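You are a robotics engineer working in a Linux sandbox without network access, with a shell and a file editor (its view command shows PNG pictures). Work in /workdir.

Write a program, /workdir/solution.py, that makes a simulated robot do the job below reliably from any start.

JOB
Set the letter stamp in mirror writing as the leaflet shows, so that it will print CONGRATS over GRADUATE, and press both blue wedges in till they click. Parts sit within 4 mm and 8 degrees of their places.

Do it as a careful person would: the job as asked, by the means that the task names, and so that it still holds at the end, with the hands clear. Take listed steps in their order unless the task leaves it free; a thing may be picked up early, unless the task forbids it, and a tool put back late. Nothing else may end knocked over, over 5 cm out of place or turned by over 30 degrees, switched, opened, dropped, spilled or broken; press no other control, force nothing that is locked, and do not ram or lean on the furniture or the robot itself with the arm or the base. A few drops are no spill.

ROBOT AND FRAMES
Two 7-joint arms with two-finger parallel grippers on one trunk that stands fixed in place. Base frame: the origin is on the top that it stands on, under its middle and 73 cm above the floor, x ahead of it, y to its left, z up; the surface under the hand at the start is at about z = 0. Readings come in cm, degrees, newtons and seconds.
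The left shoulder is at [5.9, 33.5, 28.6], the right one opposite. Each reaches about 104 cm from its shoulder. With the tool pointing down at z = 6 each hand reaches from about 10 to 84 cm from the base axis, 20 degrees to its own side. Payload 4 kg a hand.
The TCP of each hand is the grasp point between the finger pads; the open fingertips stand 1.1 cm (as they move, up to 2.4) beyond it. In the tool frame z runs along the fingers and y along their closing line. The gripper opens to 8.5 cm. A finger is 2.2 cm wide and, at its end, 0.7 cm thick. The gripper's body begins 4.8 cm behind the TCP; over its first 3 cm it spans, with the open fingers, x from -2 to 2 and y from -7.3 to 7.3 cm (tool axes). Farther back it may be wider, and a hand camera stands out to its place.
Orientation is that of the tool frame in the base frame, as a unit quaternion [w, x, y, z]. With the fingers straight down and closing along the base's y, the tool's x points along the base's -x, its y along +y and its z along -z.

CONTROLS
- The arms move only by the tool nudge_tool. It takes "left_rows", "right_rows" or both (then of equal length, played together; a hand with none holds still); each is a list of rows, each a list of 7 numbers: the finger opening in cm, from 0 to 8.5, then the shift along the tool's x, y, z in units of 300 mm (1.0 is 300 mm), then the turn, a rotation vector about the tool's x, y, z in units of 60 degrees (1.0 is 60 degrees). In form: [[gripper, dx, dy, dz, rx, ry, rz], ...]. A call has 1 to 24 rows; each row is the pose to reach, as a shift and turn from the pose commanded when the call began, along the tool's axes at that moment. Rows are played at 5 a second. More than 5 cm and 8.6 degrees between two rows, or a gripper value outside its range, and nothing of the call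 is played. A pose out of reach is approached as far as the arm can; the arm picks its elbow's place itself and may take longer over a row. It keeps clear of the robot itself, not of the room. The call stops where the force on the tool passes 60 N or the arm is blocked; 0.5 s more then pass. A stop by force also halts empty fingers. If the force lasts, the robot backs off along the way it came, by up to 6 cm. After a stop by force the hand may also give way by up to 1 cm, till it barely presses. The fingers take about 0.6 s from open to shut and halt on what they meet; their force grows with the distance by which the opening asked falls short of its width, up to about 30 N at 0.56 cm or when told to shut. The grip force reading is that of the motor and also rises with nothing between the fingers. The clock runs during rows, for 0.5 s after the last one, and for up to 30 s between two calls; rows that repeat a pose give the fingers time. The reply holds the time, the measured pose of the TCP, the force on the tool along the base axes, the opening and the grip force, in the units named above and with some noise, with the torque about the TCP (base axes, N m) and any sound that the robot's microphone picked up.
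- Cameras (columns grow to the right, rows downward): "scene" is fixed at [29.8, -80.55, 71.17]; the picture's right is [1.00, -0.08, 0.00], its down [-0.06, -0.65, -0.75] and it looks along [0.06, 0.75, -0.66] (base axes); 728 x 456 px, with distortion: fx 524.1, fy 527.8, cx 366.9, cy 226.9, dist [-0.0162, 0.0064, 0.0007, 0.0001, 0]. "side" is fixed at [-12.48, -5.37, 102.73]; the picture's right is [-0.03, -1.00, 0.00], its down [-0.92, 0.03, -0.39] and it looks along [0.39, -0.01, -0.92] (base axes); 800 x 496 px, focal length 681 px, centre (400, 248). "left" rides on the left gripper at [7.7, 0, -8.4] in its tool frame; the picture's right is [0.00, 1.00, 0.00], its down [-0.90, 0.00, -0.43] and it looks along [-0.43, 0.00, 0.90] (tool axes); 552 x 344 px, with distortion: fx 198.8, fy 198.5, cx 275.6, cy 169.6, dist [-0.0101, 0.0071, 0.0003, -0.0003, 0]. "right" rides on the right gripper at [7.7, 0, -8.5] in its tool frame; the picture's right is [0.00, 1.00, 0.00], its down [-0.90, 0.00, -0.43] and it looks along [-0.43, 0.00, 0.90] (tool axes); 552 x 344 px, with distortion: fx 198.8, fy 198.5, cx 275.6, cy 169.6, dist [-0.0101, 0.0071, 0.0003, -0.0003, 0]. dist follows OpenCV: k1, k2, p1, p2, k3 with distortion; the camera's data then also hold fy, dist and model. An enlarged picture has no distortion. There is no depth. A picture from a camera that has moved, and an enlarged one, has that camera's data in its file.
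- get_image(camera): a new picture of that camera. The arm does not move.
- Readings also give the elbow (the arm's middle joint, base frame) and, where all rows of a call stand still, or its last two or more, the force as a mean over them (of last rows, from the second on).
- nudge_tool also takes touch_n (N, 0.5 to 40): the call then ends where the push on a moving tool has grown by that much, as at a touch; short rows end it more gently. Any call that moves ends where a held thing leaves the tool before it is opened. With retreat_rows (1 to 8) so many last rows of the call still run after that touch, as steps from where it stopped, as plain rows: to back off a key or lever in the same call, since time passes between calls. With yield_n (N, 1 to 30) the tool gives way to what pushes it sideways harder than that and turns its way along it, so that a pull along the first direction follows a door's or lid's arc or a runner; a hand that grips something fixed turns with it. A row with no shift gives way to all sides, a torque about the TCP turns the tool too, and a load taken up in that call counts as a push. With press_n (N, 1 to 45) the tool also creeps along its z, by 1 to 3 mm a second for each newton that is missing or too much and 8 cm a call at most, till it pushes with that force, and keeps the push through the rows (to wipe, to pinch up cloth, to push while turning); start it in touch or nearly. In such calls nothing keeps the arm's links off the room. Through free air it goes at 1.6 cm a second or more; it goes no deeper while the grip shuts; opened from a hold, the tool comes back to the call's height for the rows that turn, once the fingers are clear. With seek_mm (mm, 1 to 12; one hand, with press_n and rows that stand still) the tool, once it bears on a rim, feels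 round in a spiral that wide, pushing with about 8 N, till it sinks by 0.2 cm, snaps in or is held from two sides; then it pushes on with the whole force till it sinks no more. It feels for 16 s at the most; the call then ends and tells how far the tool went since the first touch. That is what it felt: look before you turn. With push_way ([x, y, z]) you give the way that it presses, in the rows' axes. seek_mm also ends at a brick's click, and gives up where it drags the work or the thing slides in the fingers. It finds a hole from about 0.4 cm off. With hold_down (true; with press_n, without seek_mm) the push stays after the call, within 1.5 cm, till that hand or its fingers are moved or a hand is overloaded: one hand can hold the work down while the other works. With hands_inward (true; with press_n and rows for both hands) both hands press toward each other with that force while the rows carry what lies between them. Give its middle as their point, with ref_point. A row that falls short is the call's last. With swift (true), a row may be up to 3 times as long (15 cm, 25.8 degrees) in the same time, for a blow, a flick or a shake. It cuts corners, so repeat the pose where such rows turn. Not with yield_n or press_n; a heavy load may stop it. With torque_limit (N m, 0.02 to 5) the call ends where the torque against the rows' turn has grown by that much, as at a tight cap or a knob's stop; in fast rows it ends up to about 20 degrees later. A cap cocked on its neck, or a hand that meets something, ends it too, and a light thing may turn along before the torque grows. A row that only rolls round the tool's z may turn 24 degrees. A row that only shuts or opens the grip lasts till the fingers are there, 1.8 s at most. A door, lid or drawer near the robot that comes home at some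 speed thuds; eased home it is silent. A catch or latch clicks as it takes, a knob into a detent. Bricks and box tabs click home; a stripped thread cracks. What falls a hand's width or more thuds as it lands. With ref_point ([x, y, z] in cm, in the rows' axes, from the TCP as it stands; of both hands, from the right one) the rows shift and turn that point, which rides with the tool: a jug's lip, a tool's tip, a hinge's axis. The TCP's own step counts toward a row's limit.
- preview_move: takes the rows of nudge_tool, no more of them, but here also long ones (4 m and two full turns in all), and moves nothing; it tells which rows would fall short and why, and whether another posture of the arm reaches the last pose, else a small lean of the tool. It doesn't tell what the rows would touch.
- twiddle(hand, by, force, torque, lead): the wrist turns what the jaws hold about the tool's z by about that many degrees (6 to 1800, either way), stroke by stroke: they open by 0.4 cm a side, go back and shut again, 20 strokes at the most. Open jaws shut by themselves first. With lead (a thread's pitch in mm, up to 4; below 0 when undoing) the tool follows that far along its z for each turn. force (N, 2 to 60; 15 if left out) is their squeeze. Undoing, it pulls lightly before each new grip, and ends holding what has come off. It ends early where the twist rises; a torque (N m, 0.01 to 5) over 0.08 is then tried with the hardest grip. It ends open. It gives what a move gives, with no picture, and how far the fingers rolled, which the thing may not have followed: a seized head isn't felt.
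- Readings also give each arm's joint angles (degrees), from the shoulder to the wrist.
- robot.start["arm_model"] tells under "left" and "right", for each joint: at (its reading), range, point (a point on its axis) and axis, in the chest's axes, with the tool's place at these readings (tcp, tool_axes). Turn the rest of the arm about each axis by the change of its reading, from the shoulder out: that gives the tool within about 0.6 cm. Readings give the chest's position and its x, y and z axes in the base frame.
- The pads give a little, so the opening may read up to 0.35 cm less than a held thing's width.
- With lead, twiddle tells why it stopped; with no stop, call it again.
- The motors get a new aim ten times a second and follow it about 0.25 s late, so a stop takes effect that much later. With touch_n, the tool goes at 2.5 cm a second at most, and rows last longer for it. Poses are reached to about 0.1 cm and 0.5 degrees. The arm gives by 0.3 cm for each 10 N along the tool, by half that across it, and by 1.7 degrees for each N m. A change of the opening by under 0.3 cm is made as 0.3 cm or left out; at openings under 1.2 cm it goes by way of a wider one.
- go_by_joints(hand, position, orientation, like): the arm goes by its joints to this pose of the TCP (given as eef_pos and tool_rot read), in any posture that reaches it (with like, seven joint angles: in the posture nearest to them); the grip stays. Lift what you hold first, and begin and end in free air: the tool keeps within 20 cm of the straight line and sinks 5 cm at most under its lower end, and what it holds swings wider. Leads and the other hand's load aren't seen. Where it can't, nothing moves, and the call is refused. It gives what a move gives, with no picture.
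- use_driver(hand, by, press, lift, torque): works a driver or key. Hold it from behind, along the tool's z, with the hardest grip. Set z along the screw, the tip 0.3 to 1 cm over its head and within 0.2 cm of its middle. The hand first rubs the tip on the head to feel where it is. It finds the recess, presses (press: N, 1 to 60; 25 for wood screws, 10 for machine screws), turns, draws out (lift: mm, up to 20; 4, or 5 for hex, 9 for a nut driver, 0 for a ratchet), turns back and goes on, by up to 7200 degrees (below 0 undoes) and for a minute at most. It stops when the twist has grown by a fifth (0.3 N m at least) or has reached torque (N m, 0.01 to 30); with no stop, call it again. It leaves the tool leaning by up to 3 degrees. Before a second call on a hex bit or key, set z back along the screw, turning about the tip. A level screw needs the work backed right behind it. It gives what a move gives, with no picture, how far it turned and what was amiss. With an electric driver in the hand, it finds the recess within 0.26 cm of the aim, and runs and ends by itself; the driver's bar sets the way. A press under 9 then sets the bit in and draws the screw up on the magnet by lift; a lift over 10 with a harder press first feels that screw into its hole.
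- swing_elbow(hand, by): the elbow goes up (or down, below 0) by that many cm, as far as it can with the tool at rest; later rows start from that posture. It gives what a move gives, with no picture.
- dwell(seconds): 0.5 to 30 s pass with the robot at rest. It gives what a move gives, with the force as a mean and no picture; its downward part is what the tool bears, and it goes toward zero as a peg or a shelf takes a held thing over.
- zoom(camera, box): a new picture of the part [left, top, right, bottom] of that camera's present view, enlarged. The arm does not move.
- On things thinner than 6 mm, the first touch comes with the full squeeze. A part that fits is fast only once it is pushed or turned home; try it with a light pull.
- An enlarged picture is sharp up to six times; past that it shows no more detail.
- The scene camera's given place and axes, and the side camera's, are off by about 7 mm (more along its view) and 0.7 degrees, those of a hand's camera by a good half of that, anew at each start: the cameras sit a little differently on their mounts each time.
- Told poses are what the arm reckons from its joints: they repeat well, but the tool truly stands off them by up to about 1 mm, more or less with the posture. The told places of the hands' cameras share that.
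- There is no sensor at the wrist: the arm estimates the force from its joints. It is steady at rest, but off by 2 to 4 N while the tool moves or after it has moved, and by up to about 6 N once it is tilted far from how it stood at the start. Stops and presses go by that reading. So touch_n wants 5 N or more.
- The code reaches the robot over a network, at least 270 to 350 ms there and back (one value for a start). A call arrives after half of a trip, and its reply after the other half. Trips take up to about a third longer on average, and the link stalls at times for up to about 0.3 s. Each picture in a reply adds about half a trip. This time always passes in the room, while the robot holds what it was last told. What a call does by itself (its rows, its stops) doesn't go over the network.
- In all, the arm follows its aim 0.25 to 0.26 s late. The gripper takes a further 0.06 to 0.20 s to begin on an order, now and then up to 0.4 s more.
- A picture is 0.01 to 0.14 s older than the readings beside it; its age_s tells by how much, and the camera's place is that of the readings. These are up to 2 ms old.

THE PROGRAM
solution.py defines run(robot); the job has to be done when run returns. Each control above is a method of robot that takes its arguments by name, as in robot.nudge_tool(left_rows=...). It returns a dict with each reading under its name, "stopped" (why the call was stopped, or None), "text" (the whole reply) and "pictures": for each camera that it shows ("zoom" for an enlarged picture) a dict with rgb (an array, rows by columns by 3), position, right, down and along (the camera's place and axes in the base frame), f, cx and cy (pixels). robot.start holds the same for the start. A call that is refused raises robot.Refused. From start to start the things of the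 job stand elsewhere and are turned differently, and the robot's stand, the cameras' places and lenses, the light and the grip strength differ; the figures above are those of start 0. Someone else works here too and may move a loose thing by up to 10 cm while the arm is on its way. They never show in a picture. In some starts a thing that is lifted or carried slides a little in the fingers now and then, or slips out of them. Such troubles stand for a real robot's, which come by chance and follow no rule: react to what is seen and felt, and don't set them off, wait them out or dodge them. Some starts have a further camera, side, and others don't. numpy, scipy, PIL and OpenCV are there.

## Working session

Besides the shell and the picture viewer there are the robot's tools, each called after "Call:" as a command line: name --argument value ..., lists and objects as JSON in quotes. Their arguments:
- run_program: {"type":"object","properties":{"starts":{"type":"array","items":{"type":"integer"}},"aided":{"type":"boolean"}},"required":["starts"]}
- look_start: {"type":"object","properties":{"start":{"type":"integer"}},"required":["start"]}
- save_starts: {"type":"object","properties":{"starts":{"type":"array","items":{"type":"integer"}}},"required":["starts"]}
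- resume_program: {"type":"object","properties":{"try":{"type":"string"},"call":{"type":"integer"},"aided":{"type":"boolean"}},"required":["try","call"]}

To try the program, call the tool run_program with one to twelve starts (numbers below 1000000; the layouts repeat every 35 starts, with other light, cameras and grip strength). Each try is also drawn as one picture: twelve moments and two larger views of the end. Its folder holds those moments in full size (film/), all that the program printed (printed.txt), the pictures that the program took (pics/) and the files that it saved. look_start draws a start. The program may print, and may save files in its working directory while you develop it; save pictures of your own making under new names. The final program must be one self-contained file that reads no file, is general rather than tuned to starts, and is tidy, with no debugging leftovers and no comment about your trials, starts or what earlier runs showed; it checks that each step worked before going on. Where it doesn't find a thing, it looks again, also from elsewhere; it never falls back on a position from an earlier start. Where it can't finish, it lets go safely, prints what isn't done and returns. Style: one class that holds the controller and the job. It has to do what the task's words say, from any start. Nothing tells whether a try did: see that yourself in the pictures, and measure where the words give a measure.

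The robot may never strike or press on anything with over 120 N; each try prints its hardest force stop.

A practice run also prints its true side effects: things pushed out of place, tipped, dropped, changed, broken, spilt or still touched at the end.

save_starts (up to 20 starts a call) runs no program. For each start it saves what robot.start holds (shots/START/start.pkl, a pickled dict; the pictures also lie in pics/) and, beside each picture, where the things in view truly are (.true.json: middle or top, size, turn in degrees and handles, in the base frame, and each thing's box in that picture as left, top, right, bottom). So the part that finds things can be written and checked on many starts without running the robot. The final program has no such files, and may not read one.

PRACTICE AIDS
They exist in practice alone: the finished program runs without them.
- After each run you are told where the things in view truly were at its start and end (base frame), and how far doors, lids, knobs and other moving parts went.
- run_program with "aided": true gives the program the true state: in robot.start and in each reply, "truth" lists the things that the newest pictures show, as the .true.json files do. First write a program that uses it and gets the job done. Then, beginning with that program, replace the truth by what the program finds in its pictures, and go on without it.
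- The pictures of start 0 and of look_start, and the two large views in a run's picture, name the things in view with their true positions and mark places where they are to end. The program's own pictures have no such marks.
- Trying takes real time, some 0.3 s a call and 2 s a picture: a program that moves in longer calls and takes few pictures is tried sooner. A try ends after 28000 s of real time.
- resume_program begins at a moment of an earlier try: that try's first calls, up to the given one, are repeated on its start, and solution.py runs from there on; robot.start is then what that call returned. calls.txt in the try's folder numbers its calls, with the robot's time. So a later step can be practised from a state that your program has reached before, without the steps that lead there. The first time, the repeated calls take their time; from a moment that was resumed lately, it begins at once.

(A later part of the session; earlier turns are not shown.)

View /workdir/v/a.png

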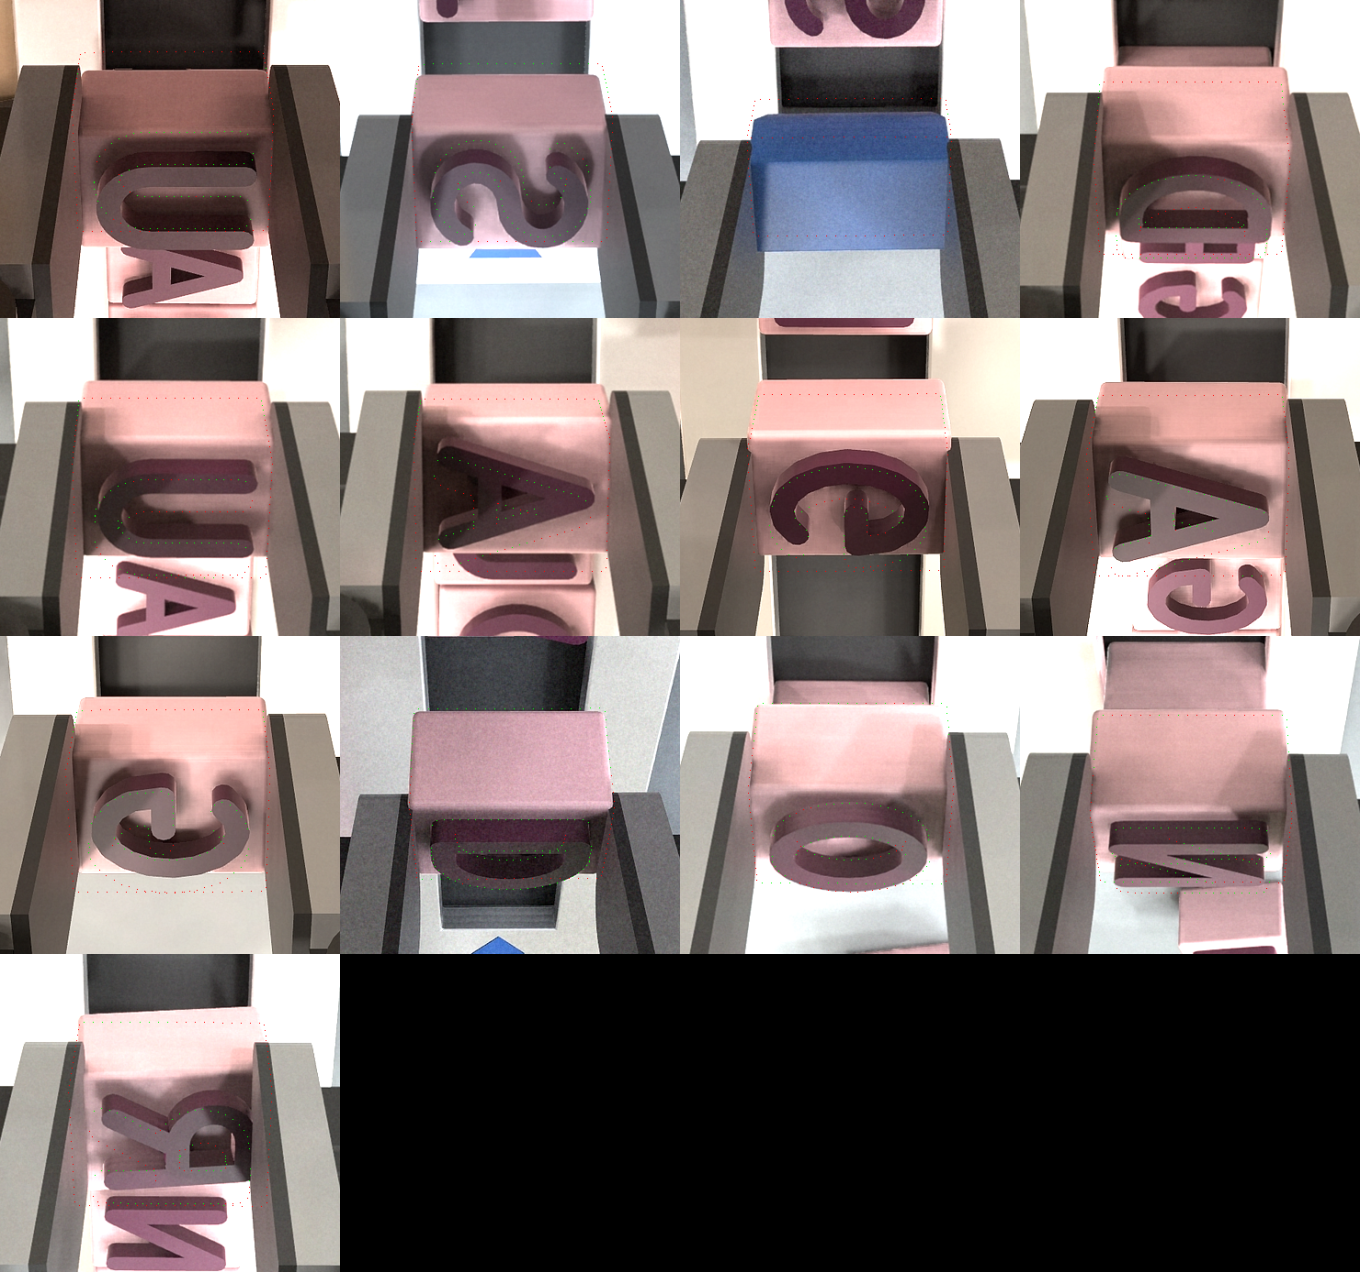

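```bash
cd /workdir && wc -l src/*.py && cat src/a_head.py src/b_move.py
```

```text
  194 src/a_head.py
  177 src/b_move.py
  271 src/c_see.py
  171 src/d_survey.py
   76 src/dev_base.py
   32 src/dev_ins.py
    3 src/dev_run.py
    4 src/dev_survey.py
   16 src/dev_wedge.py
  292 src/e_job.py
   64 src/motion0.py
 1300 total
"""Sets the letter stamp in mirror writing and locks both rows with their wedges.

Lengths are in cm and angles in degrees. A pose is a 4 x 4 matrix in the base frame. The holder's
frame lies in the middle of its top, with the blue triangles at -x and the first row at +y. A part's
frame lies in the middle of its body and is parallel to the holder's once the part is set.
"""
import functools
import itertools
from collections import Counter
from types import SimpleNamespace

import cv2
import numpy as np
from numpy.linalg import inv, norm
from scipy import ndimage
from scipy.spatial import ConvexHull
from scipy.spatial.transform import Rotation


def frame(shift=(0, 0, 0), turn=(0, 0, 0)):
    pose = np.eye(4)
    pose[:3, :3] = cv2.Rodrigues(np.radians(np.array(turn, float)))[0]
    pose[:3, 3] = shift
    return pose


def turn_of(pose):
    return Rotation.from_matrix(pose[:3, :3]).as_rotvec(degrees=True)


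def twist(pose):
    return np.r_[pose[:3, 3], turn_of(pose)]


def apply(pose, points):
    return np.asarray(points, float) @ pose[:3, :3].T + pose[:3, 3]


def unit(vectors):
    return vectors / np.maximum(norm(vectors, axis=-1, keepdims=True), 1e-9)


def lattice(*axes):
    return np.stack(np.meshgrid(*axes, indexing='ij'), -1).astype(float)


def upright(point, yaw):
    """The tool pointing straight down, with its camera looking towards the heading yaw."""
    return frame(point, (0, 0, yaw)) @ frame(turn=(0, 180, 0))


def raised(pose, height):
    return frame((0, 0, height)) @ pose


def arc(x, y, rx, ry, start, end):
    return [(x + rx * np.cos(a), y + ry * np.sin(a)) for a in np.radians(np.linspace(start, end, 30))]


def edge(start, end, way, layer, gap):
    """Rows of point, direction, the way in which the picture's layer gets darker, and that layer."""
    start, end = np.array(start, float), np.array(end, float)
    count = max(2, round(norm(end - start) / gap))
    points = start + np.outer((np.arange(count) + 0.5) / count, end - start)
    return np.c_[points, np.tile(np.r_[unit(end - start), way, layer], (count, 1))]


def block(*levels):
    """A convex body through rectangles, each given by its half sides and its height."""
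    return ConvexHull([(a * x, b * y, z) for x, y, z in levels for a in (1, -1) for b in (1, -1)])


def glyph(*strokes):
    """A mirrored letter as a picture of the tile's face and as points round its outline."""
    ink = np.zeros((240, 180), np.uint8)
    for stroke in strokes:
        points = (np.array(stroke) * (-100, 100) + (89.5, 119.5)) * 16
        cv2.polylines(ink, [points.round().astype(np.int32)], False, 1, 27, shift=4)
    rims = []
    for contour in cv2.findContours(ink, cv2.RETR_LIST, cv2.CHAIN_APPROX_NONE)[0]:
        points = (contour[:, 0] - (89.5, 119.5)) / 100
        along = unit(np.roll(points, -5, 0) - np.roll(points, 5, 0))
        rims.append(np.c_[points, along][::9])
    return SimpleNamespace(ink=cv2.GaussianBlur(ink.astype(np.float32), (0, 0), 5), rim=np.vstack(rims))


SIDE = {'left': 1, 'right': -1}
FACE_TINT, BLUE, PINKNESS, BLUENESS, SHADE = range(5)

ROWS = ('CONGRATS', 'GRADUATE')
WEDGE = 'wedge'
SYMMETRIC = ('O', 'N', 'S', WEDGE)
GLYPHS = {
    'A': glyph([(-.526, -.8), (0, .8), (.526, -.8)], [(-.35, -.324), (.35, -.324)]),
    'C': glyph(arc(.033, 0, .545, .8, 47.5, 312.5)),
    'D': glyph([(-.461, -.8), (-.461, .8), *arc(-.154, 0, .659, .8, 90, -90), (-.461, -.8)]),
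    'E': glyph([(.44, .8), (-.45, .8), (-.45, -.8), (.44, -.8)], [(-.45, 0), (.3, 0)]),
    'G': glyph([*arc(0, 0, .527, .8, 52, 329), (.49, -.083), (.034, -.083)]),
    'N': glyph([(-.476, -.8), (-.476, .8), (.476, -.8), (.476, .8)]),
    'O': glyph(arc(0, 0, .535, .8, 0, 360)),
    'R': glyph([(-.451, -.8), (-.451, .8), *arc(.028, .382, .433, .418, 90, -90), (-.451, -.036)],
               [(0, -.036), (.486, -.8)]),
    'S': glyph(arc(0, .4, .471, .4, 25.5, 268) + arc(0, -.4, .471, .4, 88, -154.5)),
    'T': glyph([(-.52, .8), (.52, .8)], [(0, .8), (0, -.8)]),
    'U': glyph([(-.478, .8), *arc(0, -.3, .478, .5, 180, 360), (.478, .8)]),
}

# Half sizes of the things, and the heights of a letter's top and of the holder's top.
TILE_HALF = np.array([0.9, 1.2, 0.72])
WEDGE_HALF = np.array([0.7, 1.2, 0.72])
HOLDER_HALF = np.array([9.8, 4.8, 0.75])
SLOT_HALF = np.array([8.02, 1.228])
LETTER_TOP = 0.98
HOLDER_TOP = 1.8
ROW_Y = (2.25, -2.25)
TRIANGLE_X = -8.85
SLOT_DEPTH = 0.58
PITCH = 1.805
WEDGE_X = -7.22
TILE_BODY = block((0.885, 1.185, 0.705), (0.885, 1.185, -0.705))
WEDGE_BODY = block((0.695, 1.195, 0.715), (0.695, 1.195, -0.27), (0.47, 1.1, -0.715))
FACE = lattice(np.linspace(-0.77, 0.77, 12), np.linspace(-1.05, 1.05, 16), [0.85]).reshape(-1, 3)

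# The hand camera's whole picture, and the part of the table that is mapped.
PICTURE = np.array([552, 344])
CELL = 0.25
TABLE = lattice(np.arange(-8, 68, CELL), np.arange(-66, 66, CELL), [0])[:, :, 0]
STATIONS = (6, 23, 40)

# Roll, lean and shift of the tool about the holder; the last ones stand in for any that can't be had.
CALIBRATION_VIEWS = ((70, 0, (-4, 10, -24)), (70, 0, (-4, -10, -14)), (135, -20, (-6, 0, -13)),
                     (190, 20, (-6, 0, -20)), (270, 0, (-4, 10, -14)), (270, 0, (-4, -10, -24)),
                     (200, 0, (0, 8, -24)), (160, 0, (-6, -8, -17)), (110, 15, (-6, 0, -18)))

# What stands at the back of the table is taken to be as high as the tub and to rise like the leaflet.
TUB_HEIGHT = 10.5
TUB_FLARE = 0.8
LEAFLET_SLOPE = 3.0

# Scores of a fit, finger openings, and how far the wrist is behind the grasp point.
SURE, DOUBTFUL = 0.8, 0.45
WIDE = 8.5
WRIST = 31.0
TIP = 2.4
SPARE = (0.9, 0.5)
GRIP_HEIGHT = 0.85
HOVER = 4.5
CARRY = 4.6
LEAD = 0.4
GENTLE = 10
ATTEMPTS = 10


def half_size(kind):
    return WEDGE_HALF if kind == WEDGE else TILE_HALF


def name(kind):
    return 'a wedge' if kind == WEDGE else f'the letter {kind}'


def hand_boxes(opening):
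    """The hand as boxes in the tool frame, each by its lowest and highest corner; fingers first."""
    pad, tip = opening / 2, np.sqrt(5.7 ** 2 - (opening / 2 - 0.5) ** 2) - 3.2
    finger = [((-1.1, pad, tip - 3.8), (1.1, pad + 0.7, tip)),
              ((-1.1, pad + 0.7, tip - 4.4), (1.1, pad + 1.35, tip - 0.7)),
              ((-1.5, pad, tip - 6.4), (1.5, pad + 3.2, tip - 4.2)),
              ((-1.9, 0, -8.6), (1.9, min(pad + 4.2, 7.3), -4.8))]
    boxes = finger + [((x0, -y1, z0), (x1, -y0, z1)) for (x0, y0, z0), (x1, y1, z1) in finger]
    return np.array(boxes + [((-0.9, -7, -8.2), (0.9, 7, -6)), ((-5.6, -2, -12.4), (-3, 2, -8.5)),
                             ((3.5, -1.6, -12.5), (9.8, 1.6, -8.2)), ((3, -4.8, -17), (7.7, 4.8, -14)),
                             ((-3.8, -2, -34), (3.8, 2, -9)), ((-2, -3.8, -34), (2, 3.8, -9))])


@functools.cache
def hand_points(opening):
    """Points over the hand's surface, closest together on the fingertips."""
    points = []
    for low, high in hand_boxes(opening):
        gap = 0.3 if high[2] > 0 else 1.0 if low[2] > -20 else 2.0
        grid = lattice(*[np.linspace(a, b, int(np.ceil((b - a) / gap)) + 1) for a, b in zip(low, high)])
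        points.append(grid[((grid == low) | (grid == high)).any(-1)])
    return np.vstack(points)


class Trouble(Exception):
    """A step that could not be done."""


def require(condition, trouble):
    if not condition:
        raise Trouble(trouble)


class StampSetter:
    """The controller and the job."""

    def __init__(self, robot):
        self.robot = robot
        self.state = dict(robot.start)
        self.aim = {hand: self.tool(hand) for hand in SIDE}
        self.opening = dict.fromkeys(SIDE, WIDE)
        self.shoulder = {hand: np.add(robot.start['arm_model'][hand]['point'][1], robot.start['chest position'])
                         for hand in SIDE}
        self.told_mount = {hand: inv(self.aim[hand]) @ self.camera_pose(robot.start['pictures'][hand])
                           for hand in SIDE}
        self.mount = dict(self.told_mount)
        self.white = {}
        self.room = None
        self.holder = None
        self.parts = []
        self.filled = [0, 0]
        self.active = None
        self.held = None
        self.failed = []
        self.clicked = False
        self.locked = [False, False]

    # ------------------------------------------------------------------ moving

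    def tool(self, hand):
        w, x, y, z = self.state[hand + '_tool_rot']
        return frame(self.state[hand + '_eef_pos'], Rotation.from_quat([x, y, z, w]).as_rotvec(degrees=True))

    def rows(self, hand, poses):
        """Poses as the robot takes them: steps from the present aim, with turns that run on past 180 degrees."""
        rows, last = [], np.zeros(3)
        for pose in poses:
            shift, turn = np.split(twist(inv(self.aim[hand]) @ pose), 2)
            last = turn + 360 * round((last - turn) @ unit(turn) / 360) * unit(turn)
            rows.append([float(v) for v in (self.opening[hand], *shift / 30, *last / 60)])
        return {hand + '_rows': rows}

    def play(self, hand, poses, **options):
        """Takes the tool through the poses; tells whether it got to the last one."""
        for first in range(0, len(poses), 20):
            batch = poses[first:first + 20]
            reply = self.robot.nudge_tool(**self.rows(hand, batch), **options)
            self.state.update(reply)
            self.clicked |= any(sound in str(reply.get('heard')) for sound in ('click', 'snap'))
            error = twist(inv(batch[-1]) @ self.tool(hand))
            if self.state['stopped'] or norm(error[:3]) > 0.8 or norm(error[3:]) > 2.5:
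                self.aim[hand] = self.tool(hand)
                return False
            self.aim[hand] = batch[-1]
        return True

    @staticmethod
    def line(start, end, stride=4.9, angle=8.5):
        turn, shift = turn_of(inv(start) @ end), end[:3, 3] - start[:3, 3]
        count = max(1, int(np.ceil(max(norm(shift) / stride, norm(turn) / angle))))
        return [frame(shift * k / count) @ start @ frame(turn=turn * k / count) for k in range(1, count + 1)]

    def move(self, hand, goal, stride=2.0, **options):
        """Moves the tool in a straight line."""
        return self.play(hand, self.line(self.aim[hand], goal, stride), **options)

    def set_fingers(self, hand, opening):
        self.opening[hand] = opening
        self.play(hand, [self.aim[hand]] * 2)
        return self.state[hand + '_grip_width']

    def to_polar(self, hand, pose):
        """Radius, heading, height, roll and lean of a tool pose about the arm's own column.

        The roll runs from 0 to 360 over the range of the last joint."""
        offset = pose[:2, 3] - self.shoulder[hand][:2]
        heading = np.degrees(np.arctan2(offset[1], offset[0]))
        local = frame(turn=(0, 0, -heading)) @ pose
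        lean = unit(np.cross((0, 0, -1), local[:3, 2])) * np.degrees(np.arccos(np.clip(-local[2, 2], -1, 1)))
        x, y = -(frame(turn=-lean) @ local)[:2, 0]
        return np.array([norm(offset), heading, pose[2, 3], SIDE[hand] * np.degrees(np.arctan2(y, x)) % 360, *lean[:2]])

    def from_polar(self, hand, polar):
        radius, heading, height, roll, *lean = polar
        return (frame((*self.shoulder[hand][:2], 0), (0, 0, heading)) @ frame((radius, 0, height), (*lean, 0))
                @ upright((0, 0, 0), SIDE[hand] * roll))

    def sweep(self, hand, corners):
        """Tool poses along a path whose corners are given in polar form."""
        poses = [self.from_polar(hand, corners[0])]
        for start, end in itertools.pairwise(corners):
            change = end - start
            length = norm((change[0], np.radians(change[1]) * max(start[0], end[0]), change[2]))
            angle = abs(change[1] + SIDE[hand] * change[3]) + norm(change[4:])
            count = max(1, int(np.ceil(max(length / 4.5, angle / 8))))
            for k in range(1, count + 1):
                poses += self.line(poses[-1], self.from_polar(hand, start + change * k / count))
        return poses[1:]

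    def route(self, hand, goal, start=None):
        """The shortest of several paths through free air to a pose, or None."""
        first, last = self.to_polar(hand, self.aim[hand] if start is None else start), self.to_polar(hand, goal)
        if start is None:
            first[3] += 360 * round((180 - self.state[hand + '_joint angles'][6] - first[3]) / 360)
        paths = [[first, last]]
        for height in (0, 13, 20):
            up = [np.r_[polar[:2], max(polar[2], height), polar[3:]] for polar in (first, last)]
            paths.append([first, *up, last])
            for x, y in itertools.product((30, 24), (0, 12, -12, 24, -24)):
                hub = self.to_polar(hand, upright((x, y, max(up[0][2], up[1][2])), 0))[:3]
                paths.append([first, up[0], np.r_[hub, first[3:]], np.r_[hub, last[3:]], up[1], last])
        paths.sort(key=lambda path: np.sum(norm(np.diff(path, axis=0)[:, :3] * (1, 0.7, 2), axis=1)))
        opening = self.held.width if self.held else self.opening[hand]
        ends = [self.from_polar(hand, polar) for polar in (first, last)]
        needed = min(1.0, self.clearance(ends, opening) - 0.1)
        reach = min(0, *(self.reach(hand, pose) for pose in ends)) - 0.1
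        for path in paths:
            corners = [b for a, b in itertools.pairwise([None] + path) if a is None or norm(a - b) > 1e-6]
            poses = self.sweep(hand, corners * (1 if len(corners) > 1 else 2))
            if (min(self.reach(hand, pose) for pose in poses) > reach
                    and self.clearance(poses, opening) > needed):
                return poses
        return None

    def in_reach(self, hand, *stretches):
        """Asks the robot whether the arm can follow these stretches of poses."""
        poses = [part[k] for part in stretches for k in range(len(part) - 1, -1, -(len(part) // 11 + 1))[::-1]]
        try:
            return 'fall short' not in self.robot.preview_move(**self.rows(hand, poses))['text']
        except self.robot.Refused:
            return False

    def travel(self, hand, goal):
        """Takes a hand through free air to a pose."""
        self.use(hand)
        poses = self.route(hand, goal)
        if poses is None or not self.play(hand, poses):
            return False
        # The joints' friction explains only a small error; the rest is an error of the aim kept here.
        error, friction = twist(inv(goal) @ self.tool(hand)), np.repeat((0.15, 0.3), 3)
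        error -= 0.7 * np.clip(error, -friction, friction)
        self.aim[hand] = goal @ frame(error[:3], error[3:])
        return True

    def use(self, hand):
        """Parks the other arm, if that one was at work."""
        other, self.active = self.active, hand
        if other not in (hand, None):
            side = SIDE[other]
            poses = self.route(other, upright((22, 58 * side, 25), 177 * side))
            if poses is None or not self.play(other, poses):
                self.active = other
                raise Trouble(f'the {other} arm could not be parked')

    def reach(self, hand, pose):
        """How many cm the wrist is inside the range that the arm can give it."""
        distance = norm(apply(pose, (0, 0, -WRIST)) - self.shoulder[hand])
        return min(distance - 25.5, 71.5 - distance)

    def clearance(self, poses, opening, ignore=None):
        """The least free room round the hand at these poses; below 0 it would touch something."""
        if self.room is None:
            return 9.0
        points = np.vstack([apply(pose, hand_points(opening)) for pose in poses])
        cells = (points - (*TABLE[0, 0, :2], 0)) / (2 * CELL)
        least = ndimage.map_coordinates(self.room, cells.T, order=1, mode='nearest').min() - 0.8
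        points = points[points[:, 2] < 5]
        boxes = [(part.pose, WEDGE_HALF) if part.kind == WEDGE else
                 (part.pose @ frame((0, 0, 0.06)), TILE_HALF + (0, 0, 0.06))
                 for part in self.parts if part is not ignore]
        if ignore is not self.holder:
            boxes.append((self.holder.pose @ frame((0, 0, -HOLDER_HALF[2])), HOLDER_HALF))
            boxes += [(self.place(row, index) @ frame((0, 0, 0.06)), TILE_HALF + (0, 0, 0.06))
                      for row, count in enumerate(self.filled) for index in range(count)]
        for pose, half in boxes:
            near = points[norm(points - pose[:3, 3], axis=1) < norm(half) + 1.5]
            beyond = abs(apply(inv(pose), near)) - half
            least = np.min(norm(np.maximum(beyond, 0), axis=1) + np.minimum(beyond.max(1), 0), initial=least)
        return least
```

```bash
cd /workdir && cat src/c_see.py src/d_survey.py
```

```text
    # ------------------------------------------------------------------ pictures

    def look(self, hand, point=None, radius=3.0):
        """A picture from the hand's camera: all of it, or enlarged round a point."""
        size, corner = PICTURE, np.zeros(2)
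        if point is not None:
            lens = self.robot.start['pictures'][hand]
            local = apply(inv(self.tool(hand) @ self.mount[hand]), point)
            size = PICTURE * np.clip(2 * radius * lens['f'] / local[2] / PICTURE[1], 1 / 6, 1)
            centre = local[:2] / local[2] * lens['f'] + (lens['cx'], lens['cy'])
            corner = np.clip(centre - size / 2, 0, PICTURE - size)
        box = [int(round(v)) for v in (*corner, *(corner + size))]
        reply = self.robot.zoom(camera=hand, box=box)
        return self.develop(hand, reply['pictures']['zoom'], self.state[hand + '_grip_width'])

    def develop(self, hand, picture, opening):
        """Balances a picture's colours, splits it into layers and marks where the fingers hide it."""
        rgb = cv2.GaussianBlur(picture['rgb'].astype(np.float32), (0, 0), 0.8)
        if hand not in self.white:
            self.white[hand] = self.find_white(rgb)
        rgb /= self.white[hand]
        red, green, blue = rgb.transpose(2, 0, 1)
        logs = cv2.GaussianBlur(np.log(rgb + 8), (0, 0), picture['f'] / 800)
        glare = np.minimum(logs[..., 0] - logs[..., 2] - 0.15, 0)
        face = logs[..., 1] - 0.75 * logs[..., 2] + 1.5 * glare
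        tool = self.camera_pose(picture) @ inv(self.told_mount[hand])
        view = SimpleNamespace(
            hand=hand, tool=tool, pose=tool @ self.mount[hand], rgb=rgb,
            f=picture['f'], centre=np.array([picture['cx'], picture['cy']]) - 0.5,
            layers=np.stack([300 * face, blue, 2.5 * ((red + blue) / 2 - green),
                             150 * (blue - red) / (rgb.mean(2) + 60), 150 * np.log(blue + 30)]),
            clear=np.ones(green.shape, np.uint8))
        for low, high in hand_boxes(opening)[:8]:
            corners = self.project(view, apply(tool, list(itertools.product(*zip(low, high)))))
            cv2.fillConvexPoly(view.clear, cv2.convexHull(corners.astype(np.int32)), 0)
        view.clear = cv2.erode(view.clear, np.ones((7, 7), np.uint8), borderValue=0)
        return view

    @staticmethod
    def camera_pose(picture):
        axes = np.stack([picture['right'], picture['down'], picture['along']], 1)
        return frame(picture['position'], Rotation.from_matrix(axes).as_rotvec(degrees=True))

    @staticmethod
    def find_white(rgb):
        """The colour cast, from the grey and white things in a picture."""
        pixels = rgb[(rgb[..., 1] > 60) & (rgb[..., 1] < 235)]
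        tints = np.log((pixels + 6) / (pixels[:, 1:2] + 6))
        white = np.median(tints[abs(tints[:, 0] - tints[:, 2]) < 0.25], 0)
        for _ in range(3):
            white = np.median(tints[norm(tints - white, axis=1) < 0.1], 0)
        return np.exp(white)

    @staticmethod
    def project(view, points, pose=None):
        local = apply(inv(view.pose if pose is None else pose), points)
        return local[..., :2] / np.maximum(local[..., 2:], 0.1) * view.f + view.centre

    def sample(self, view, points):
        """The colours at an array of points in the room; NaN where they are hidden."""
        pixels = self.project(view, points).astype(np.float32)
        colours = cv2.remap(view.rgb, pixels, None, cv2.INTER_LINEAR)
        colours[cv2.remap(view.clear, pixels, None, cv2.INTER_NEAREST) == 0] = np.nan
        return colours

    @staticmethod
    def tints(colours):
        """How pink, how blue and how warm colours are, whatever their brightness."""
        red, green, blue = np.moveaxis(np.log(np.maximum(colours, 0) + 12), -1, 0)
        lit = np.clip(colours.max(-1) / 25 - 1, 0, 1)
        return (np.clip(((red + blue) / 2 - green - 0.03) / 0.08, 0, 1) * lit * (blue - red < 0.25),
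                np.clip((blue - red - 0.3) / 0.3, 0, 1) * lit * (red + blue - 2 * green > -0.4),
                red - blue)

    # ------------------------------------------------------------------ fitting shapes to edges

    def outline(self, kind, eye):
        """The edges of a thing that show from the point eye, all in the thing's frame."""
        if kind == 'holder':
            return self.holder_edges()
        body, layer = (WEDGE_BODY, BLUENESS) if kind == WEDGE else (TILE_BODY, PINKNESS)
        facing = body.equations[:, :3] @ unit(eye) + body.equations[:, 3] / norm(eye) > 0.15
        edges = []
        for face, corner in zip(*np.nonzero(facing[:, None] & ~facing[body.neighbors])):
            inner, start, end = body.points[np.roll(body.simplices[face], -corner)]
            edges.append(edge(start, end, unit(start - inner), layer, 0.12))
        if kind == WEDGE and unit(eye)[2] > 0.3:
            for start, end in itertools.pairwise(np.array([(1, 1, 1), (-1, 1, 1), (-1, -1, 1), (1, -1, 1), (1, 1, 1)])):
                outward = (start + end) / 2 * (1, 1, 0)
                if outward @ unit(eye - start * WEDGE_HALF) > 0.15:
                    edges.append(edge(start * WEDGE_HALF, end * WEDGE_HALF, outward, SHADE, 0.12))
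        if kind in GLYPHS and unit(eye)[2] > 0.3:
            x, y, dx, dy = GLYPHS[kind].rim.T
            wall_shows = -dy * (eye[0] - x) + dx * (eye[1] - y) > 0
            z, zero = np.where(wall_shows, TILE_HALF[2], LETTER_TOP), np.zeros(len(x))
            edges.append(np.c_[x, y, z, dx, dy, zero, dy, -dx, zero, zero + FACE_TINT])
        return np.vstack(edges)

    @staticmethod
    def face(letter, eye):
        """The pattern of light and dark that a raised letter makes on its tile, seen from the point eye."""
        smear = np.linspace(-0.5, 0.5, 5)[:, None, None] * (LETTER_TOP - TILE_HALF[2]) * eye[:2] / max(eye[2], 1)
        pixels = np.float32(100 * (FACE[:, :2] + smear) + (89.5, 119.5))
        ink = cv2.remap(GLYPHS[letter].ink, pixels, None, cv2.INTER_LINEAR).max(0)
        return unit(ink.mean() - ink)

    def holder_edges(self):
        """The holder's rim and the rims of the slots, as far as these are empty."""
        (length, width, _), (end, half) = HOLDER_HALF, SLOT_HALF
        edges = []
        for s in (1, -1):
            edges += [edge((1 - length, s * width, 0), (length - 1, s * width, 0), (0, s, 0), BLUE, 0.3),
                      edge((s * length, 1 - width, 0), (s * length, width - 1, 0), (s, 0, 0), BLUE, 0.2)]
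        for y, count in zip(ROW_Y, self.filled):
            free = end - count * (2 * TILE_HALF[0]) - (0.8 if count else 0.1)
            for s in (1, -1):
                if free > 1 - end:
                    edges.append(edge((0.1 - end, y + s * half, 0), (free, y + s * half, 0), (0, -s, 0), BLUE, 0.2))
                if count == 0 or (s < 0 and free > -end):
                    edges.append(edge((s * end, y - 1.1, 0), (s * end, y + 1.1, 0), (-s, 0, 0), BLUE, 0.15))
        return np.vstack(edges)

    def find_edges(self, view, kind, pose, reach):
        """Searches across each edge of a thing, so many cm to either side, for the picture's edge."""
        eye = apply(inv(pose), view.pose[:3, 3])
        edges = self.outline(kind, eye)
        points, layer = edges[:, :3], edges[:, 9].astype(int)
        pixels, along, across = (self.project(view, apply(pose, points + 0.01 * way))
                                 for way in (0, edges[:, 3:6], edges[:, 6:9]))
        along = unit(along - pixels)
        normal = along[:, ::-1] * (1, -1)
        normal *= np.sign(np.sum(normal * (across - pixels), 1))[:, None]
        scale = view.f / norm(eye)
        span = max(reach * scale, 1.5)
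        steps = np.arange(-np.ceil(span) - 1.5, np.ceil(span) + 1.6, 0.5)
        probes = (pixels[:, None, None] + normal[:, None, None] * steps[:, None, None]
                  + along[:, None, None] * np.array([[-1.5], [0], [1.5]]))
        where = [np.broadcast_to(layer[:, None, None], probes.shape[:3]), probes[..., 1], probes[..., 0]]
        profile = ndimage.map_coordinates(view.layers, where, order=1).mean(2)
        seen = ndimage.map_coordinates(view.clear, [pixels[:, 1], pixels[:, 0]], order=0) > 0
        fall = (profile[:, :-4] - profile[:, 4:]) * np.exp(-0.5 * (steps[2:-2] / span / 1.5) ** 2)
        fall[layer == SHADE] = abs(fall[layer == SHADE])
        best, each = np.argmax(fall[:, 1:-1], 1) + 1, np.arange(len(fall))
        before, peak, after = (fall[each, best + k] for k in (-1, 0, 1))
        offset = steps[best + 2] + np.clip((before - after) / np.minimum(before - 2 * peak + after, -1e-6), -2, 2) / 4
        weight = np.clip(peak / 4 - 1, 0, 1) * seen
        for k in set(layer[seen]):
            weight[layer == k] *= np.clip(3 * peak[layer == k] / max(np.median(peak[seen & (layer == k)]), 1), 0, 1)
        close = abs(offset) < max(0.045 * scale, 0.8)
        return SimpleNamespace(points=points, pixels=pixels + normal * offset[:, None], normal=normal,
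                               weight=weight, span=span, seen=seen.mean(),
                               support=np.sum(weight * close) / max(seen.sum(), 20))

    def misfit(self, view, found, pose, camera=None):
        return np.sum((self.project(view, apply(pose, found.points), camera) - found.pixels) * found.normal, 1)

    @staticmethod
    def solve(residuals, size, finds):
        """Robust least squares; the residuals are those of the edges found, then those of the priors."""
        weight = np.concatenate([found.weight for found in finds])
        span = np.concatenate([np.full(len(found.weight), found.span) for found in finds])
        start = residuals(np.zeros(size))
        slope = np.stack([residuals(step) - start for step in 1e-3 * np.eye(size)], 1) / 1e-3
        step, trust = np.zeros(size), np.ones(len(start))
        for _ in range(6):
            error = (start + slope @ step)[:len(weight)]
            trust[:len(weight)] = np.sqrt(weight / (1 + (3 * error / span) ** 2)) / (0.5 + span / 4)
            step = np.linalg.lstsq(slope * trust[:, None], -start * trust, rcond=None)[0]
        return step

    def fit(self, view, kind, pose, spread, reaches=(0.25, 0.15, 0.08, 0.05), anchor=None):
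        """Fits a thing's pose to a picture; it is expected within spread (cm, degrees) of the anchor."""
        back = inv(pose if anchor is None else anchor)
        for reach in reaches:
            found = self.find_edges(view, kind, pose, reach)

            def residuals(step):
                moved = pose @ frame(step[:3], step[3:])
                return np.r_[self.misfit(view, found, moved), twist(back @ moved) / spread]

            step = self.solve(residuals, 6, [found])
            pose = pose @ frame(step[:3], step[3:])
        found = self.find_edges(view, kind, pose, 0.12)
        thing = SimpleNamespace(kind=kind, pose=pose, score=found.support, seen=found.seen)
        if kind in GLYPHS:
            face = ndimage.map_coordinates(view.layers[FACE_TINT], self.project(view, apply(pose, FACE)).T[::-1], order=1)
            thing.score = (thing.score + unit(face - face.mean()) @ self.face(kind, apply(inv(pose), view.pose[:3, 3]))) / 2
        return thing

    # ------------------------------------------------------------------ finding things

    def spots(self, view, centre=None):
        """Pink and blue patches of a part's size, as (is it blue, point), nearest to centre first."""
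        points = TABLE + (0, 0, 1)
        if centre is not None:
            points = lattice(np.arange(-6, 6, 0.1), np.arange(-6, 6, 0.1), [0])[:, :, 0] + centre
        cell = points[1, 0, 0] - points[0, 0, 0]
        found = []
        for blue, tint in enumerate(self.tints(self.sample(view, points))[:2]):
            tint = ndimage.gaussian_filter(np.nan_to_num(tint), 0.7 / cell)
            peaks = (tint > 0.35) & (tint == ndimage.maximum_filter(tint, round(2 / cell)))
            found += [(bool(blue), point) for point in points[peaks]]
        return sorted(found, key=lambda spot: norm(spot[1] - (view.pose[:3, 3] if centre is None else centre)))

    def guess_letters(self, view, point):
        """The likeliest letters and poses for a tile near a point, by matching its face."""
        scale = view.f / norm(view.pose[:3, 3] - point)
        image = np.pad(cv2.GaussianBlur(view.layers[FACE_TINT], (0, 0), 0.05 * scale), 1, 'edge')
        tilts = [(0, 0, 0)] + [(14 * np.cos(a), 14 * np.sin(a), 0) for a in np.radians(range(0, 360, 60))]
        poses = [frame(point, tilt) @ frame(turn=(0, 0, yaw)) for tilt in tilts for yaw in range(0, 180, 10)]
        shifts = apply(view.pose, lattice(*[np.linspace(-0.66, 0.66, 12)] * 2, [0]).reshape(-1, 3)) - view.pose[:3, 3]
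        pixels = (np.array([self.project(view, apply(pose, FACE)) for pose in poses])[:, None]
                  + (self.project(view, point + shifts) - self.project(view, point))[:, None])
        pixels = np.clip(pixels + 1.5, 0, np.array(image.shape[::-1]) - 1).astype(np.int32)
        faces = image[pixels[..., 1], pixels[..., 0]]
        faces = unit(faces - faces.mean(-1, keepdims=True))
        guesses = []
        eyes = [apply(inv(pose), view.pose[:3, 3]) for pose in poses]
        for letter in GLYPHS:
            for s in (1,) if letter in SYMMETRIC else (1, -1):
                match = np.einsum('ijk,ik->ij', faces, [self.face(letter, eye * (s, s, 1))[::s] for eye in eyes])
                i, j = np.unravel_index(np.argmax(match), match.shape)
                guesses.append((match[i, j], letter, frame(shifts[j]) @ poses[i] @ np.diag((s, s, 1, 1))))
        return [guess[1:] for guess in sorted(guesses, key=lambda guess: -guess[0])[:4]]

    def identify(self, view, blue, point):
        """The part that best explains the patch at a point."""
        if blue:
            guesses = [(WEDGE, frame(point, (0, 0, yaw))) for yaw in range(0, 180, 20)]
        else:
            guesses = self.guess_letters(view, point)
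        fits = []
        for kind, pose in guesses:
            level = frame(point, (0, 0, np.degrees(np.arctan2(pose[1, 0], pose[0, 0]))))
            reaches = (0.5, 0.35) * blue + (0.25, 0.15, 0.08, 0.05)
            fits.append(self.fit(view, kind, pose, (1, 1, 0.15, 6, 6, 30), reaches, level))
        part = max(fits, key=lambda part: part.score)
        ray, excess = part.pose[:3, 3] - view.pose[:3, 3], part.pose[2, 3] - point[2]
        part.pose[:3, 3] -= ray / ray[2] * (excess - np.clip(excess, -0.35, 0.2))
        return part

    def match_holder(self, view):
        """The holder in a wide picture, by its light frame, its dark slots and its blue triangles."""
        x, y = np.moveaxis(abs(lattice(np.arange(-10.4, 10.5, 0.4), np.arange(-5.2, 5.3, 0.4))), -1, 0)
        inside = (x < HOLDER_HALF[0]) & (y < HOLDER_HALF[1])
        slots = (x < SLOT_HALF[0]) & (abs(y - ROW_Y[0]) < SLOT_HALF[1])
        pattern = cv2.GaussianBlur(np.float32(0.5 * inside - slots), (0, 0), 0.7)
        ground = lattice(*[np.arange(-48, 48, 0.4)] * 2, [0])[:, :, 0]
        guesses = []
        for yaw in range(0, 180, 5):
            points = apply(frame((30, view.pose[1, 3], HOLDER_TOP), (0, 0, yaw)), ground)
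            colours = self.sample(view, points)
            pink, blue, _ = self.tints(colours)
            light = np.float32(colours[..., 2] * (1 - 0.7 * pink) * (1 - 0.7 * blue))
            light[np.isnan(light)] = np.nanmedian(light)
            light += np.random.default_rng(0).normal(0, 3, light.shape)
            match = cv2.matchTemplate(light, pattern, cv2.TM_CCOEFF_NORMED)
            i, j = np.unravel_index(np.argmax(match), match.shape)
            guesses.append((match[i, j], frame(points[i + len(x) // 2, j + len(x[0]) // 2], (0, 0, yaw))))
        pose = max(guesses, key=lambda guess: guess[0])[1]
        pose = max((pose, pose @ frame(turn=(0, 0, 180))), key=lambda turned: self.triangles(view, turned))
        return self.fit(view, 'holder', pose, (1, 1, 0.2, 1, 1, 5), (0.7, 0.5, 0.3, 0.2, 0.1))

    def triangles(self, view, pose):
        """Above 0 if the picture shows the triangles where this pose of the holder has them."""
        marks = lattice(TRIANGLE_X + np.linspace(-0.6, 0.6, 7), np.linspace(-1.4, 1.4, 15), [0]).reshape(-1, 3)
        ends = [apply(pose, (marks + (0, y, 0)) * (s, 1, 1)) for s in (1, -1) for y in ROW_Y]
        cool = -self.tints(self.sample(view, np.array(ends)))[2]
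        contrast = np.sort(cool, 1)[:, -6] - np.median(cool, 1)
        return np.nansum((np.minimum(contrast, 0.25) - 0.1) * (1, 1, -1, -1))

    # ------------------------------------------------------------------ surveying the table

    def overlook(self, hand, x, y):
        """A wide picture of the table from above the point (x, y), or None."""
        self.opening[hand] = WIDE
        return self.look(hand) if self.travel(hand, upright((x, y, 28), 90 * SIDE[hand])) else None

    def survey(self):
        """Finds the holder, the free room, the cameras' true places and the parts."""
        for hand in SIDE:
            x, y, z = self.aim[hand][:3, 3]
            self.move(hand, frame((min(38 - x, 0), 0, max(28 - z, 0))) @ self.aim[hand], 4.5)
            self.active = hand
            self.use(None)
        views = [self.overlook(hand, 33, y * side) for hand, side in SIDE.items() for y in STATIONS[::-1]]
        views = [view for view in views if view]
        self.find_holder(views)
        self.map_room(views)
        for hand in ('right', 'left'):
            self.calibrate(hand)
            for view in views:
                view.pose = view.tool @ self.mount[view.hand]
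            self.map_room(views)
            for y in STATIONS:
                self.scan(self.overlook(hand, 33, y * SIDE[hand]))
        if self.missing():
            self.take_stock(self.holder.pose[:3, 3])

    def find_holder(self, views=()):
        """Finds the holder in the pictures, else in new ones from one place after another."""
        fresh = (self.overlook(hand, x, y * side) for x in (33, 24) for y in (-2, 14, 30) for hand, side in SIDE.items())
        for batch in itertools.chain([views], ([view] for view in fresh if view)):
            fits = [holder for holder in map(self.match_holder, batch) if holder.score > 0.8 and holder.seen > 0.4]
            if fits:
                self.holder = max(fits, key=lambda holder: holder.score * holder.seen)
                return
        raise Trouble('the holder was not found')

    def map_room(self, views):
        """Works out the distance to the things at the back of the table and to the robot's columns."""
        x, y = TABLE[..., 0], TABLE[..., 1]
        corners = apply(self.holder.pose, lattice(*[(-v, v) for v in HOLDER_HALF + 0.5]).reshape(-1, 3) - (0, 0, 0.75))
        table = np.zeros(x.shape, bool)
        for view in views:
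            colours = cv2.GaussianBlur(self.sample(view, TABLE), (5, 5), 1)
            pink, blue, warm = self.tints(colours)
            patches = ndimage.label((warm > 0.62 * np.median(warm[warm > 0.15])) | (pink > 0.3) | (blue > 0.3))[0]
            table |= (patches > 0) & (np.bincount(patches.ravel())[patches] * CELL ** 2 > 40)
            middle = (x > 18) & (x < 38) & (abs(y) < 30) & (warm < 0.15)
            if middle.sum() * CELL ** 2 > 100:
                patches = ndimage.label(warm < np.median(warm[middle]) + 0.045)[0]
                table |= np.isin(patches, patches[middle & (patches > 0)])
            eye = view.pose[:3, 3]
            shadow = eye + (corners - eye) * (eye[2] / (eye[2] - corners[:, 2:])) - TABLE[0, 0]
            mask = np.zeros(x.shape, np.uint8)
            table |= cv2.fillConvexPoly(mask, cv2.convexHull(np.int32(shadow[:, 1::-1] / CELL)), 1) > 0
        across = y[0, table[(x[:, 0] > 15) & (x[:, 0] < 33)].mean(0) > 0.6]
        behind = ~table & (x > 33) & (y > across.min() + 2) & (y < across.max() - 2)
        blocked = ndimage.binary_opening(behind, np.ones((11, 11)))
        patches = ndimage.label(blocked)[0]
        blocked = np.logical_or.accumulate(blocked & np.isin(patches, patches[x > 58]), 0)
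        self.blocked = blocked
        height = (blocked * np.maximum(TUB_HEIGHT, LEAFLET_SLOPE * CELL * np.cumsum(blocked, 0)))[::2, ::2, None]
        x, y, z = x[::2, ::2, None], y[::2, ::2, None], np.arange(0, 44, 2 * CELL)
        room = ndimage.distance_transform_edt(z >= height, 2 * CELL) - TUB_FLARE * np.minimum(z / TUB_HEIGHT, 1)
        for column in self.shoulder.values():
            room = np.minimum(room, np.hypot(x - 6, y - column[1]) - 4.7)
        self.room = np.minimum(room, np.hypot(x, y) - np.where(z < 6, 5, 6.5))

    def calibrate(self, hand):
        """Finds how the camera truly sits on the hand, from pictures of the holder from all sides."""
        self.opening[hand] = WIDE
        views = []
        for roll, lean, offset in CALIBRATION_VIEWS:
            polar = self.to_polar(hand, upright(self.holder.pose[:3, 3], 0))
            pose = self.from_polar(hand, (*polar[:3], roll, 0, 0)) @ frame(turn=(0, lean, 0)) @ frame(offset)
            if (len(views) < 6 and self.reach(hand, pose) > 0 and self.clearance([pose], WIDE) > 1
                    and self.travel(hand, pose)):
                view = self.look(hand, self.holder.pose[:3, 3], 9)
                holder = self.match_holder(view)
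                if holder.score > 0.8:
                    if views and norm(holder.pose[:3, 3] - self.holder.pose[:3, 3]) > 1.5:
                        views = []
                    views.append((view, holder.pose))
                    self.holder = holder
        if len(views) < 4:
            raise Trouble(f'the {hand} camera could not be calibrated')
        first = views[0][1]
        views = [(view, pose if pose[:3, 0] @ first[:3, 0] > 0 else pose @ frame(turn=(0, 0, 180))) for view, pose in views]
        finds = [self.find_edges(view, 'holder', pose, 0.1) for view, pose in views]
        if sum(self.triangles(view, pose) for view, pose in views) < 0:
            first = first @ frame(turn=(0, 0, 180))
            finds = [self.find_edges(view, 'holder', pose @ frame(turn=(0, 0, 180)), 0.1) for view, pose in views]
        mount, holder = self.told_mount[hand], first
        for span in (40, 10, 4, 2):
            def residuals(step):
                camera, pose = mount @ frame(step[:3], step[3:6]), holder @ frame(step[6:9], step[9:])
                errors = [self.misfit(view, found, pose, view.tool @ camera) for (view, _), found in zip(views, finds)]
                return np.concatenate(errors + [twist(inv(self.told_mount[hand]) @ camera) / 0.5])

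            for found in finds:
                found.span = span
            step = self.solve(residuals, 12, finds)
            mount, holder = mount @ frame(step[:3], step[3:6]), holder @ frame(step[6:9], step[9:])
        self.mount[hand], self.holder.pose = mount, holder

    def on_table(self, point):
        """Whether a loose part could lie at this point."""
        i, j = np.clip((point[:2] - TABLE[0, 0, :2]) / CELL, 0, np.array(TABLE.shape[:2]) - 1).astype(int)
        return (not self.blocked[i, j] and norm(point[:2]) > 6.5
                and any(abs(apply(inv(self.holder.pose), point)[:2]) > HOLDER_HALF[:2]))

    def missing(self):
        """The kinds of parts that are still needed but not on the list."""
        needed = [kind for word, count in zip(ROWS, self.filled) for kind in (*word, WEDGE)[count:]]
        return Counter(needed) - Counter(part.kind for part in self.parts)

    def take_stock(self, point):
        """Looks over the table again, beginning near a point, till no part is missing."""
        stations = [(hand, x, y * side) for hand, side in SIDE.items() for x in (33, 23) for y in (-11, *STATIONS)]
        stations.sort(key=lambda station: np.hypot(station[1] - point[0], station[2] - point[1])
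                      + 25 * (station[0] != self.active) + 30 * (station[1] < 30))
        for station in stations:
            view = self.overlook(*station)
            if view:
                if not self.track_holder(view):
                    self.find_holder([view])
                    view = self.overlook(*station)
                self.scan(view)
                if not self.missing():
                    return

    def track_holder(self, view):
        """Measures the holder's pose anew, if it is in view; tells whether it is still about there."""
        holder = self.fit(view, 'holder', self.holder.pose, (1, 1, 0.1, 0.3, 0.3, 3), (0.4, 0.2, 0.1, 0.06))
        if holder.score > 0.75 and holder.seen > 0.3:
            self.holder.pose = holder.pose
        return holder.score > 0.75 or holder.seen < 0.3

    def scan(self, view):
        """Brings the list of parts up to date with what a wide picture shows."""
        if view is None:
            return
        eye = view.pose[:3, 3]
        spots = [(blue, point) for blue, point in self.spots(view) if self.on_table(point)]
        for part in self.parts:
            place = part.pose[:3, 3]
            shows = not np.isnan(self.sample(view, place + lattice((-1, 1), (-1, 1), [0])[:, :, 0])).any()
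            if shows and norm(place - eye) < 1.4 * eye[2] and all(norm(point - place) > 1.5 for _, point in spots):
                self.forget(part)
        for blue, point in spots:
            known = [part for part in self.parts if norm(part.pose[:2, 3] - point[:2]) < 1.5]
            if norm(point - eye) < 1.6 * eye[2] and not any(part.score > SURE for part in known):
                self.note(self.examine(view.hand, blue, point))

    def examine(self, hand, blue, point):
        """The part of that colour which lies nearest to the point in an enlarged picture, or None."""
        view = self.look(hand, point)
        spots = [spot for spot in self.spots(view, np.r_[point[:2], 1]) if spot[0] == blue]
        return self.identify(view, *spots[0]) if spots and norm(spots[0][1][:2] - point[:2]) < 1.8 else None

    def note(self, part):
        """Keeps a part on the list, unless a better view of it is there."""
        if part is not None and part.score > DOUBTFUL and part.seen > 0.7:
            same = [old for old in self.parts if norm(old.pose[:2, 3] - part.pose[:2, 3]) < 1.5]
            if all(old.score < part.score for old in same):
                self.parts = [old for old in self.parts if not any(old is one for one in same)] + [part]


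    def forget(self, part):
        self.parts = [other for other in self.parts if other is not part]
```

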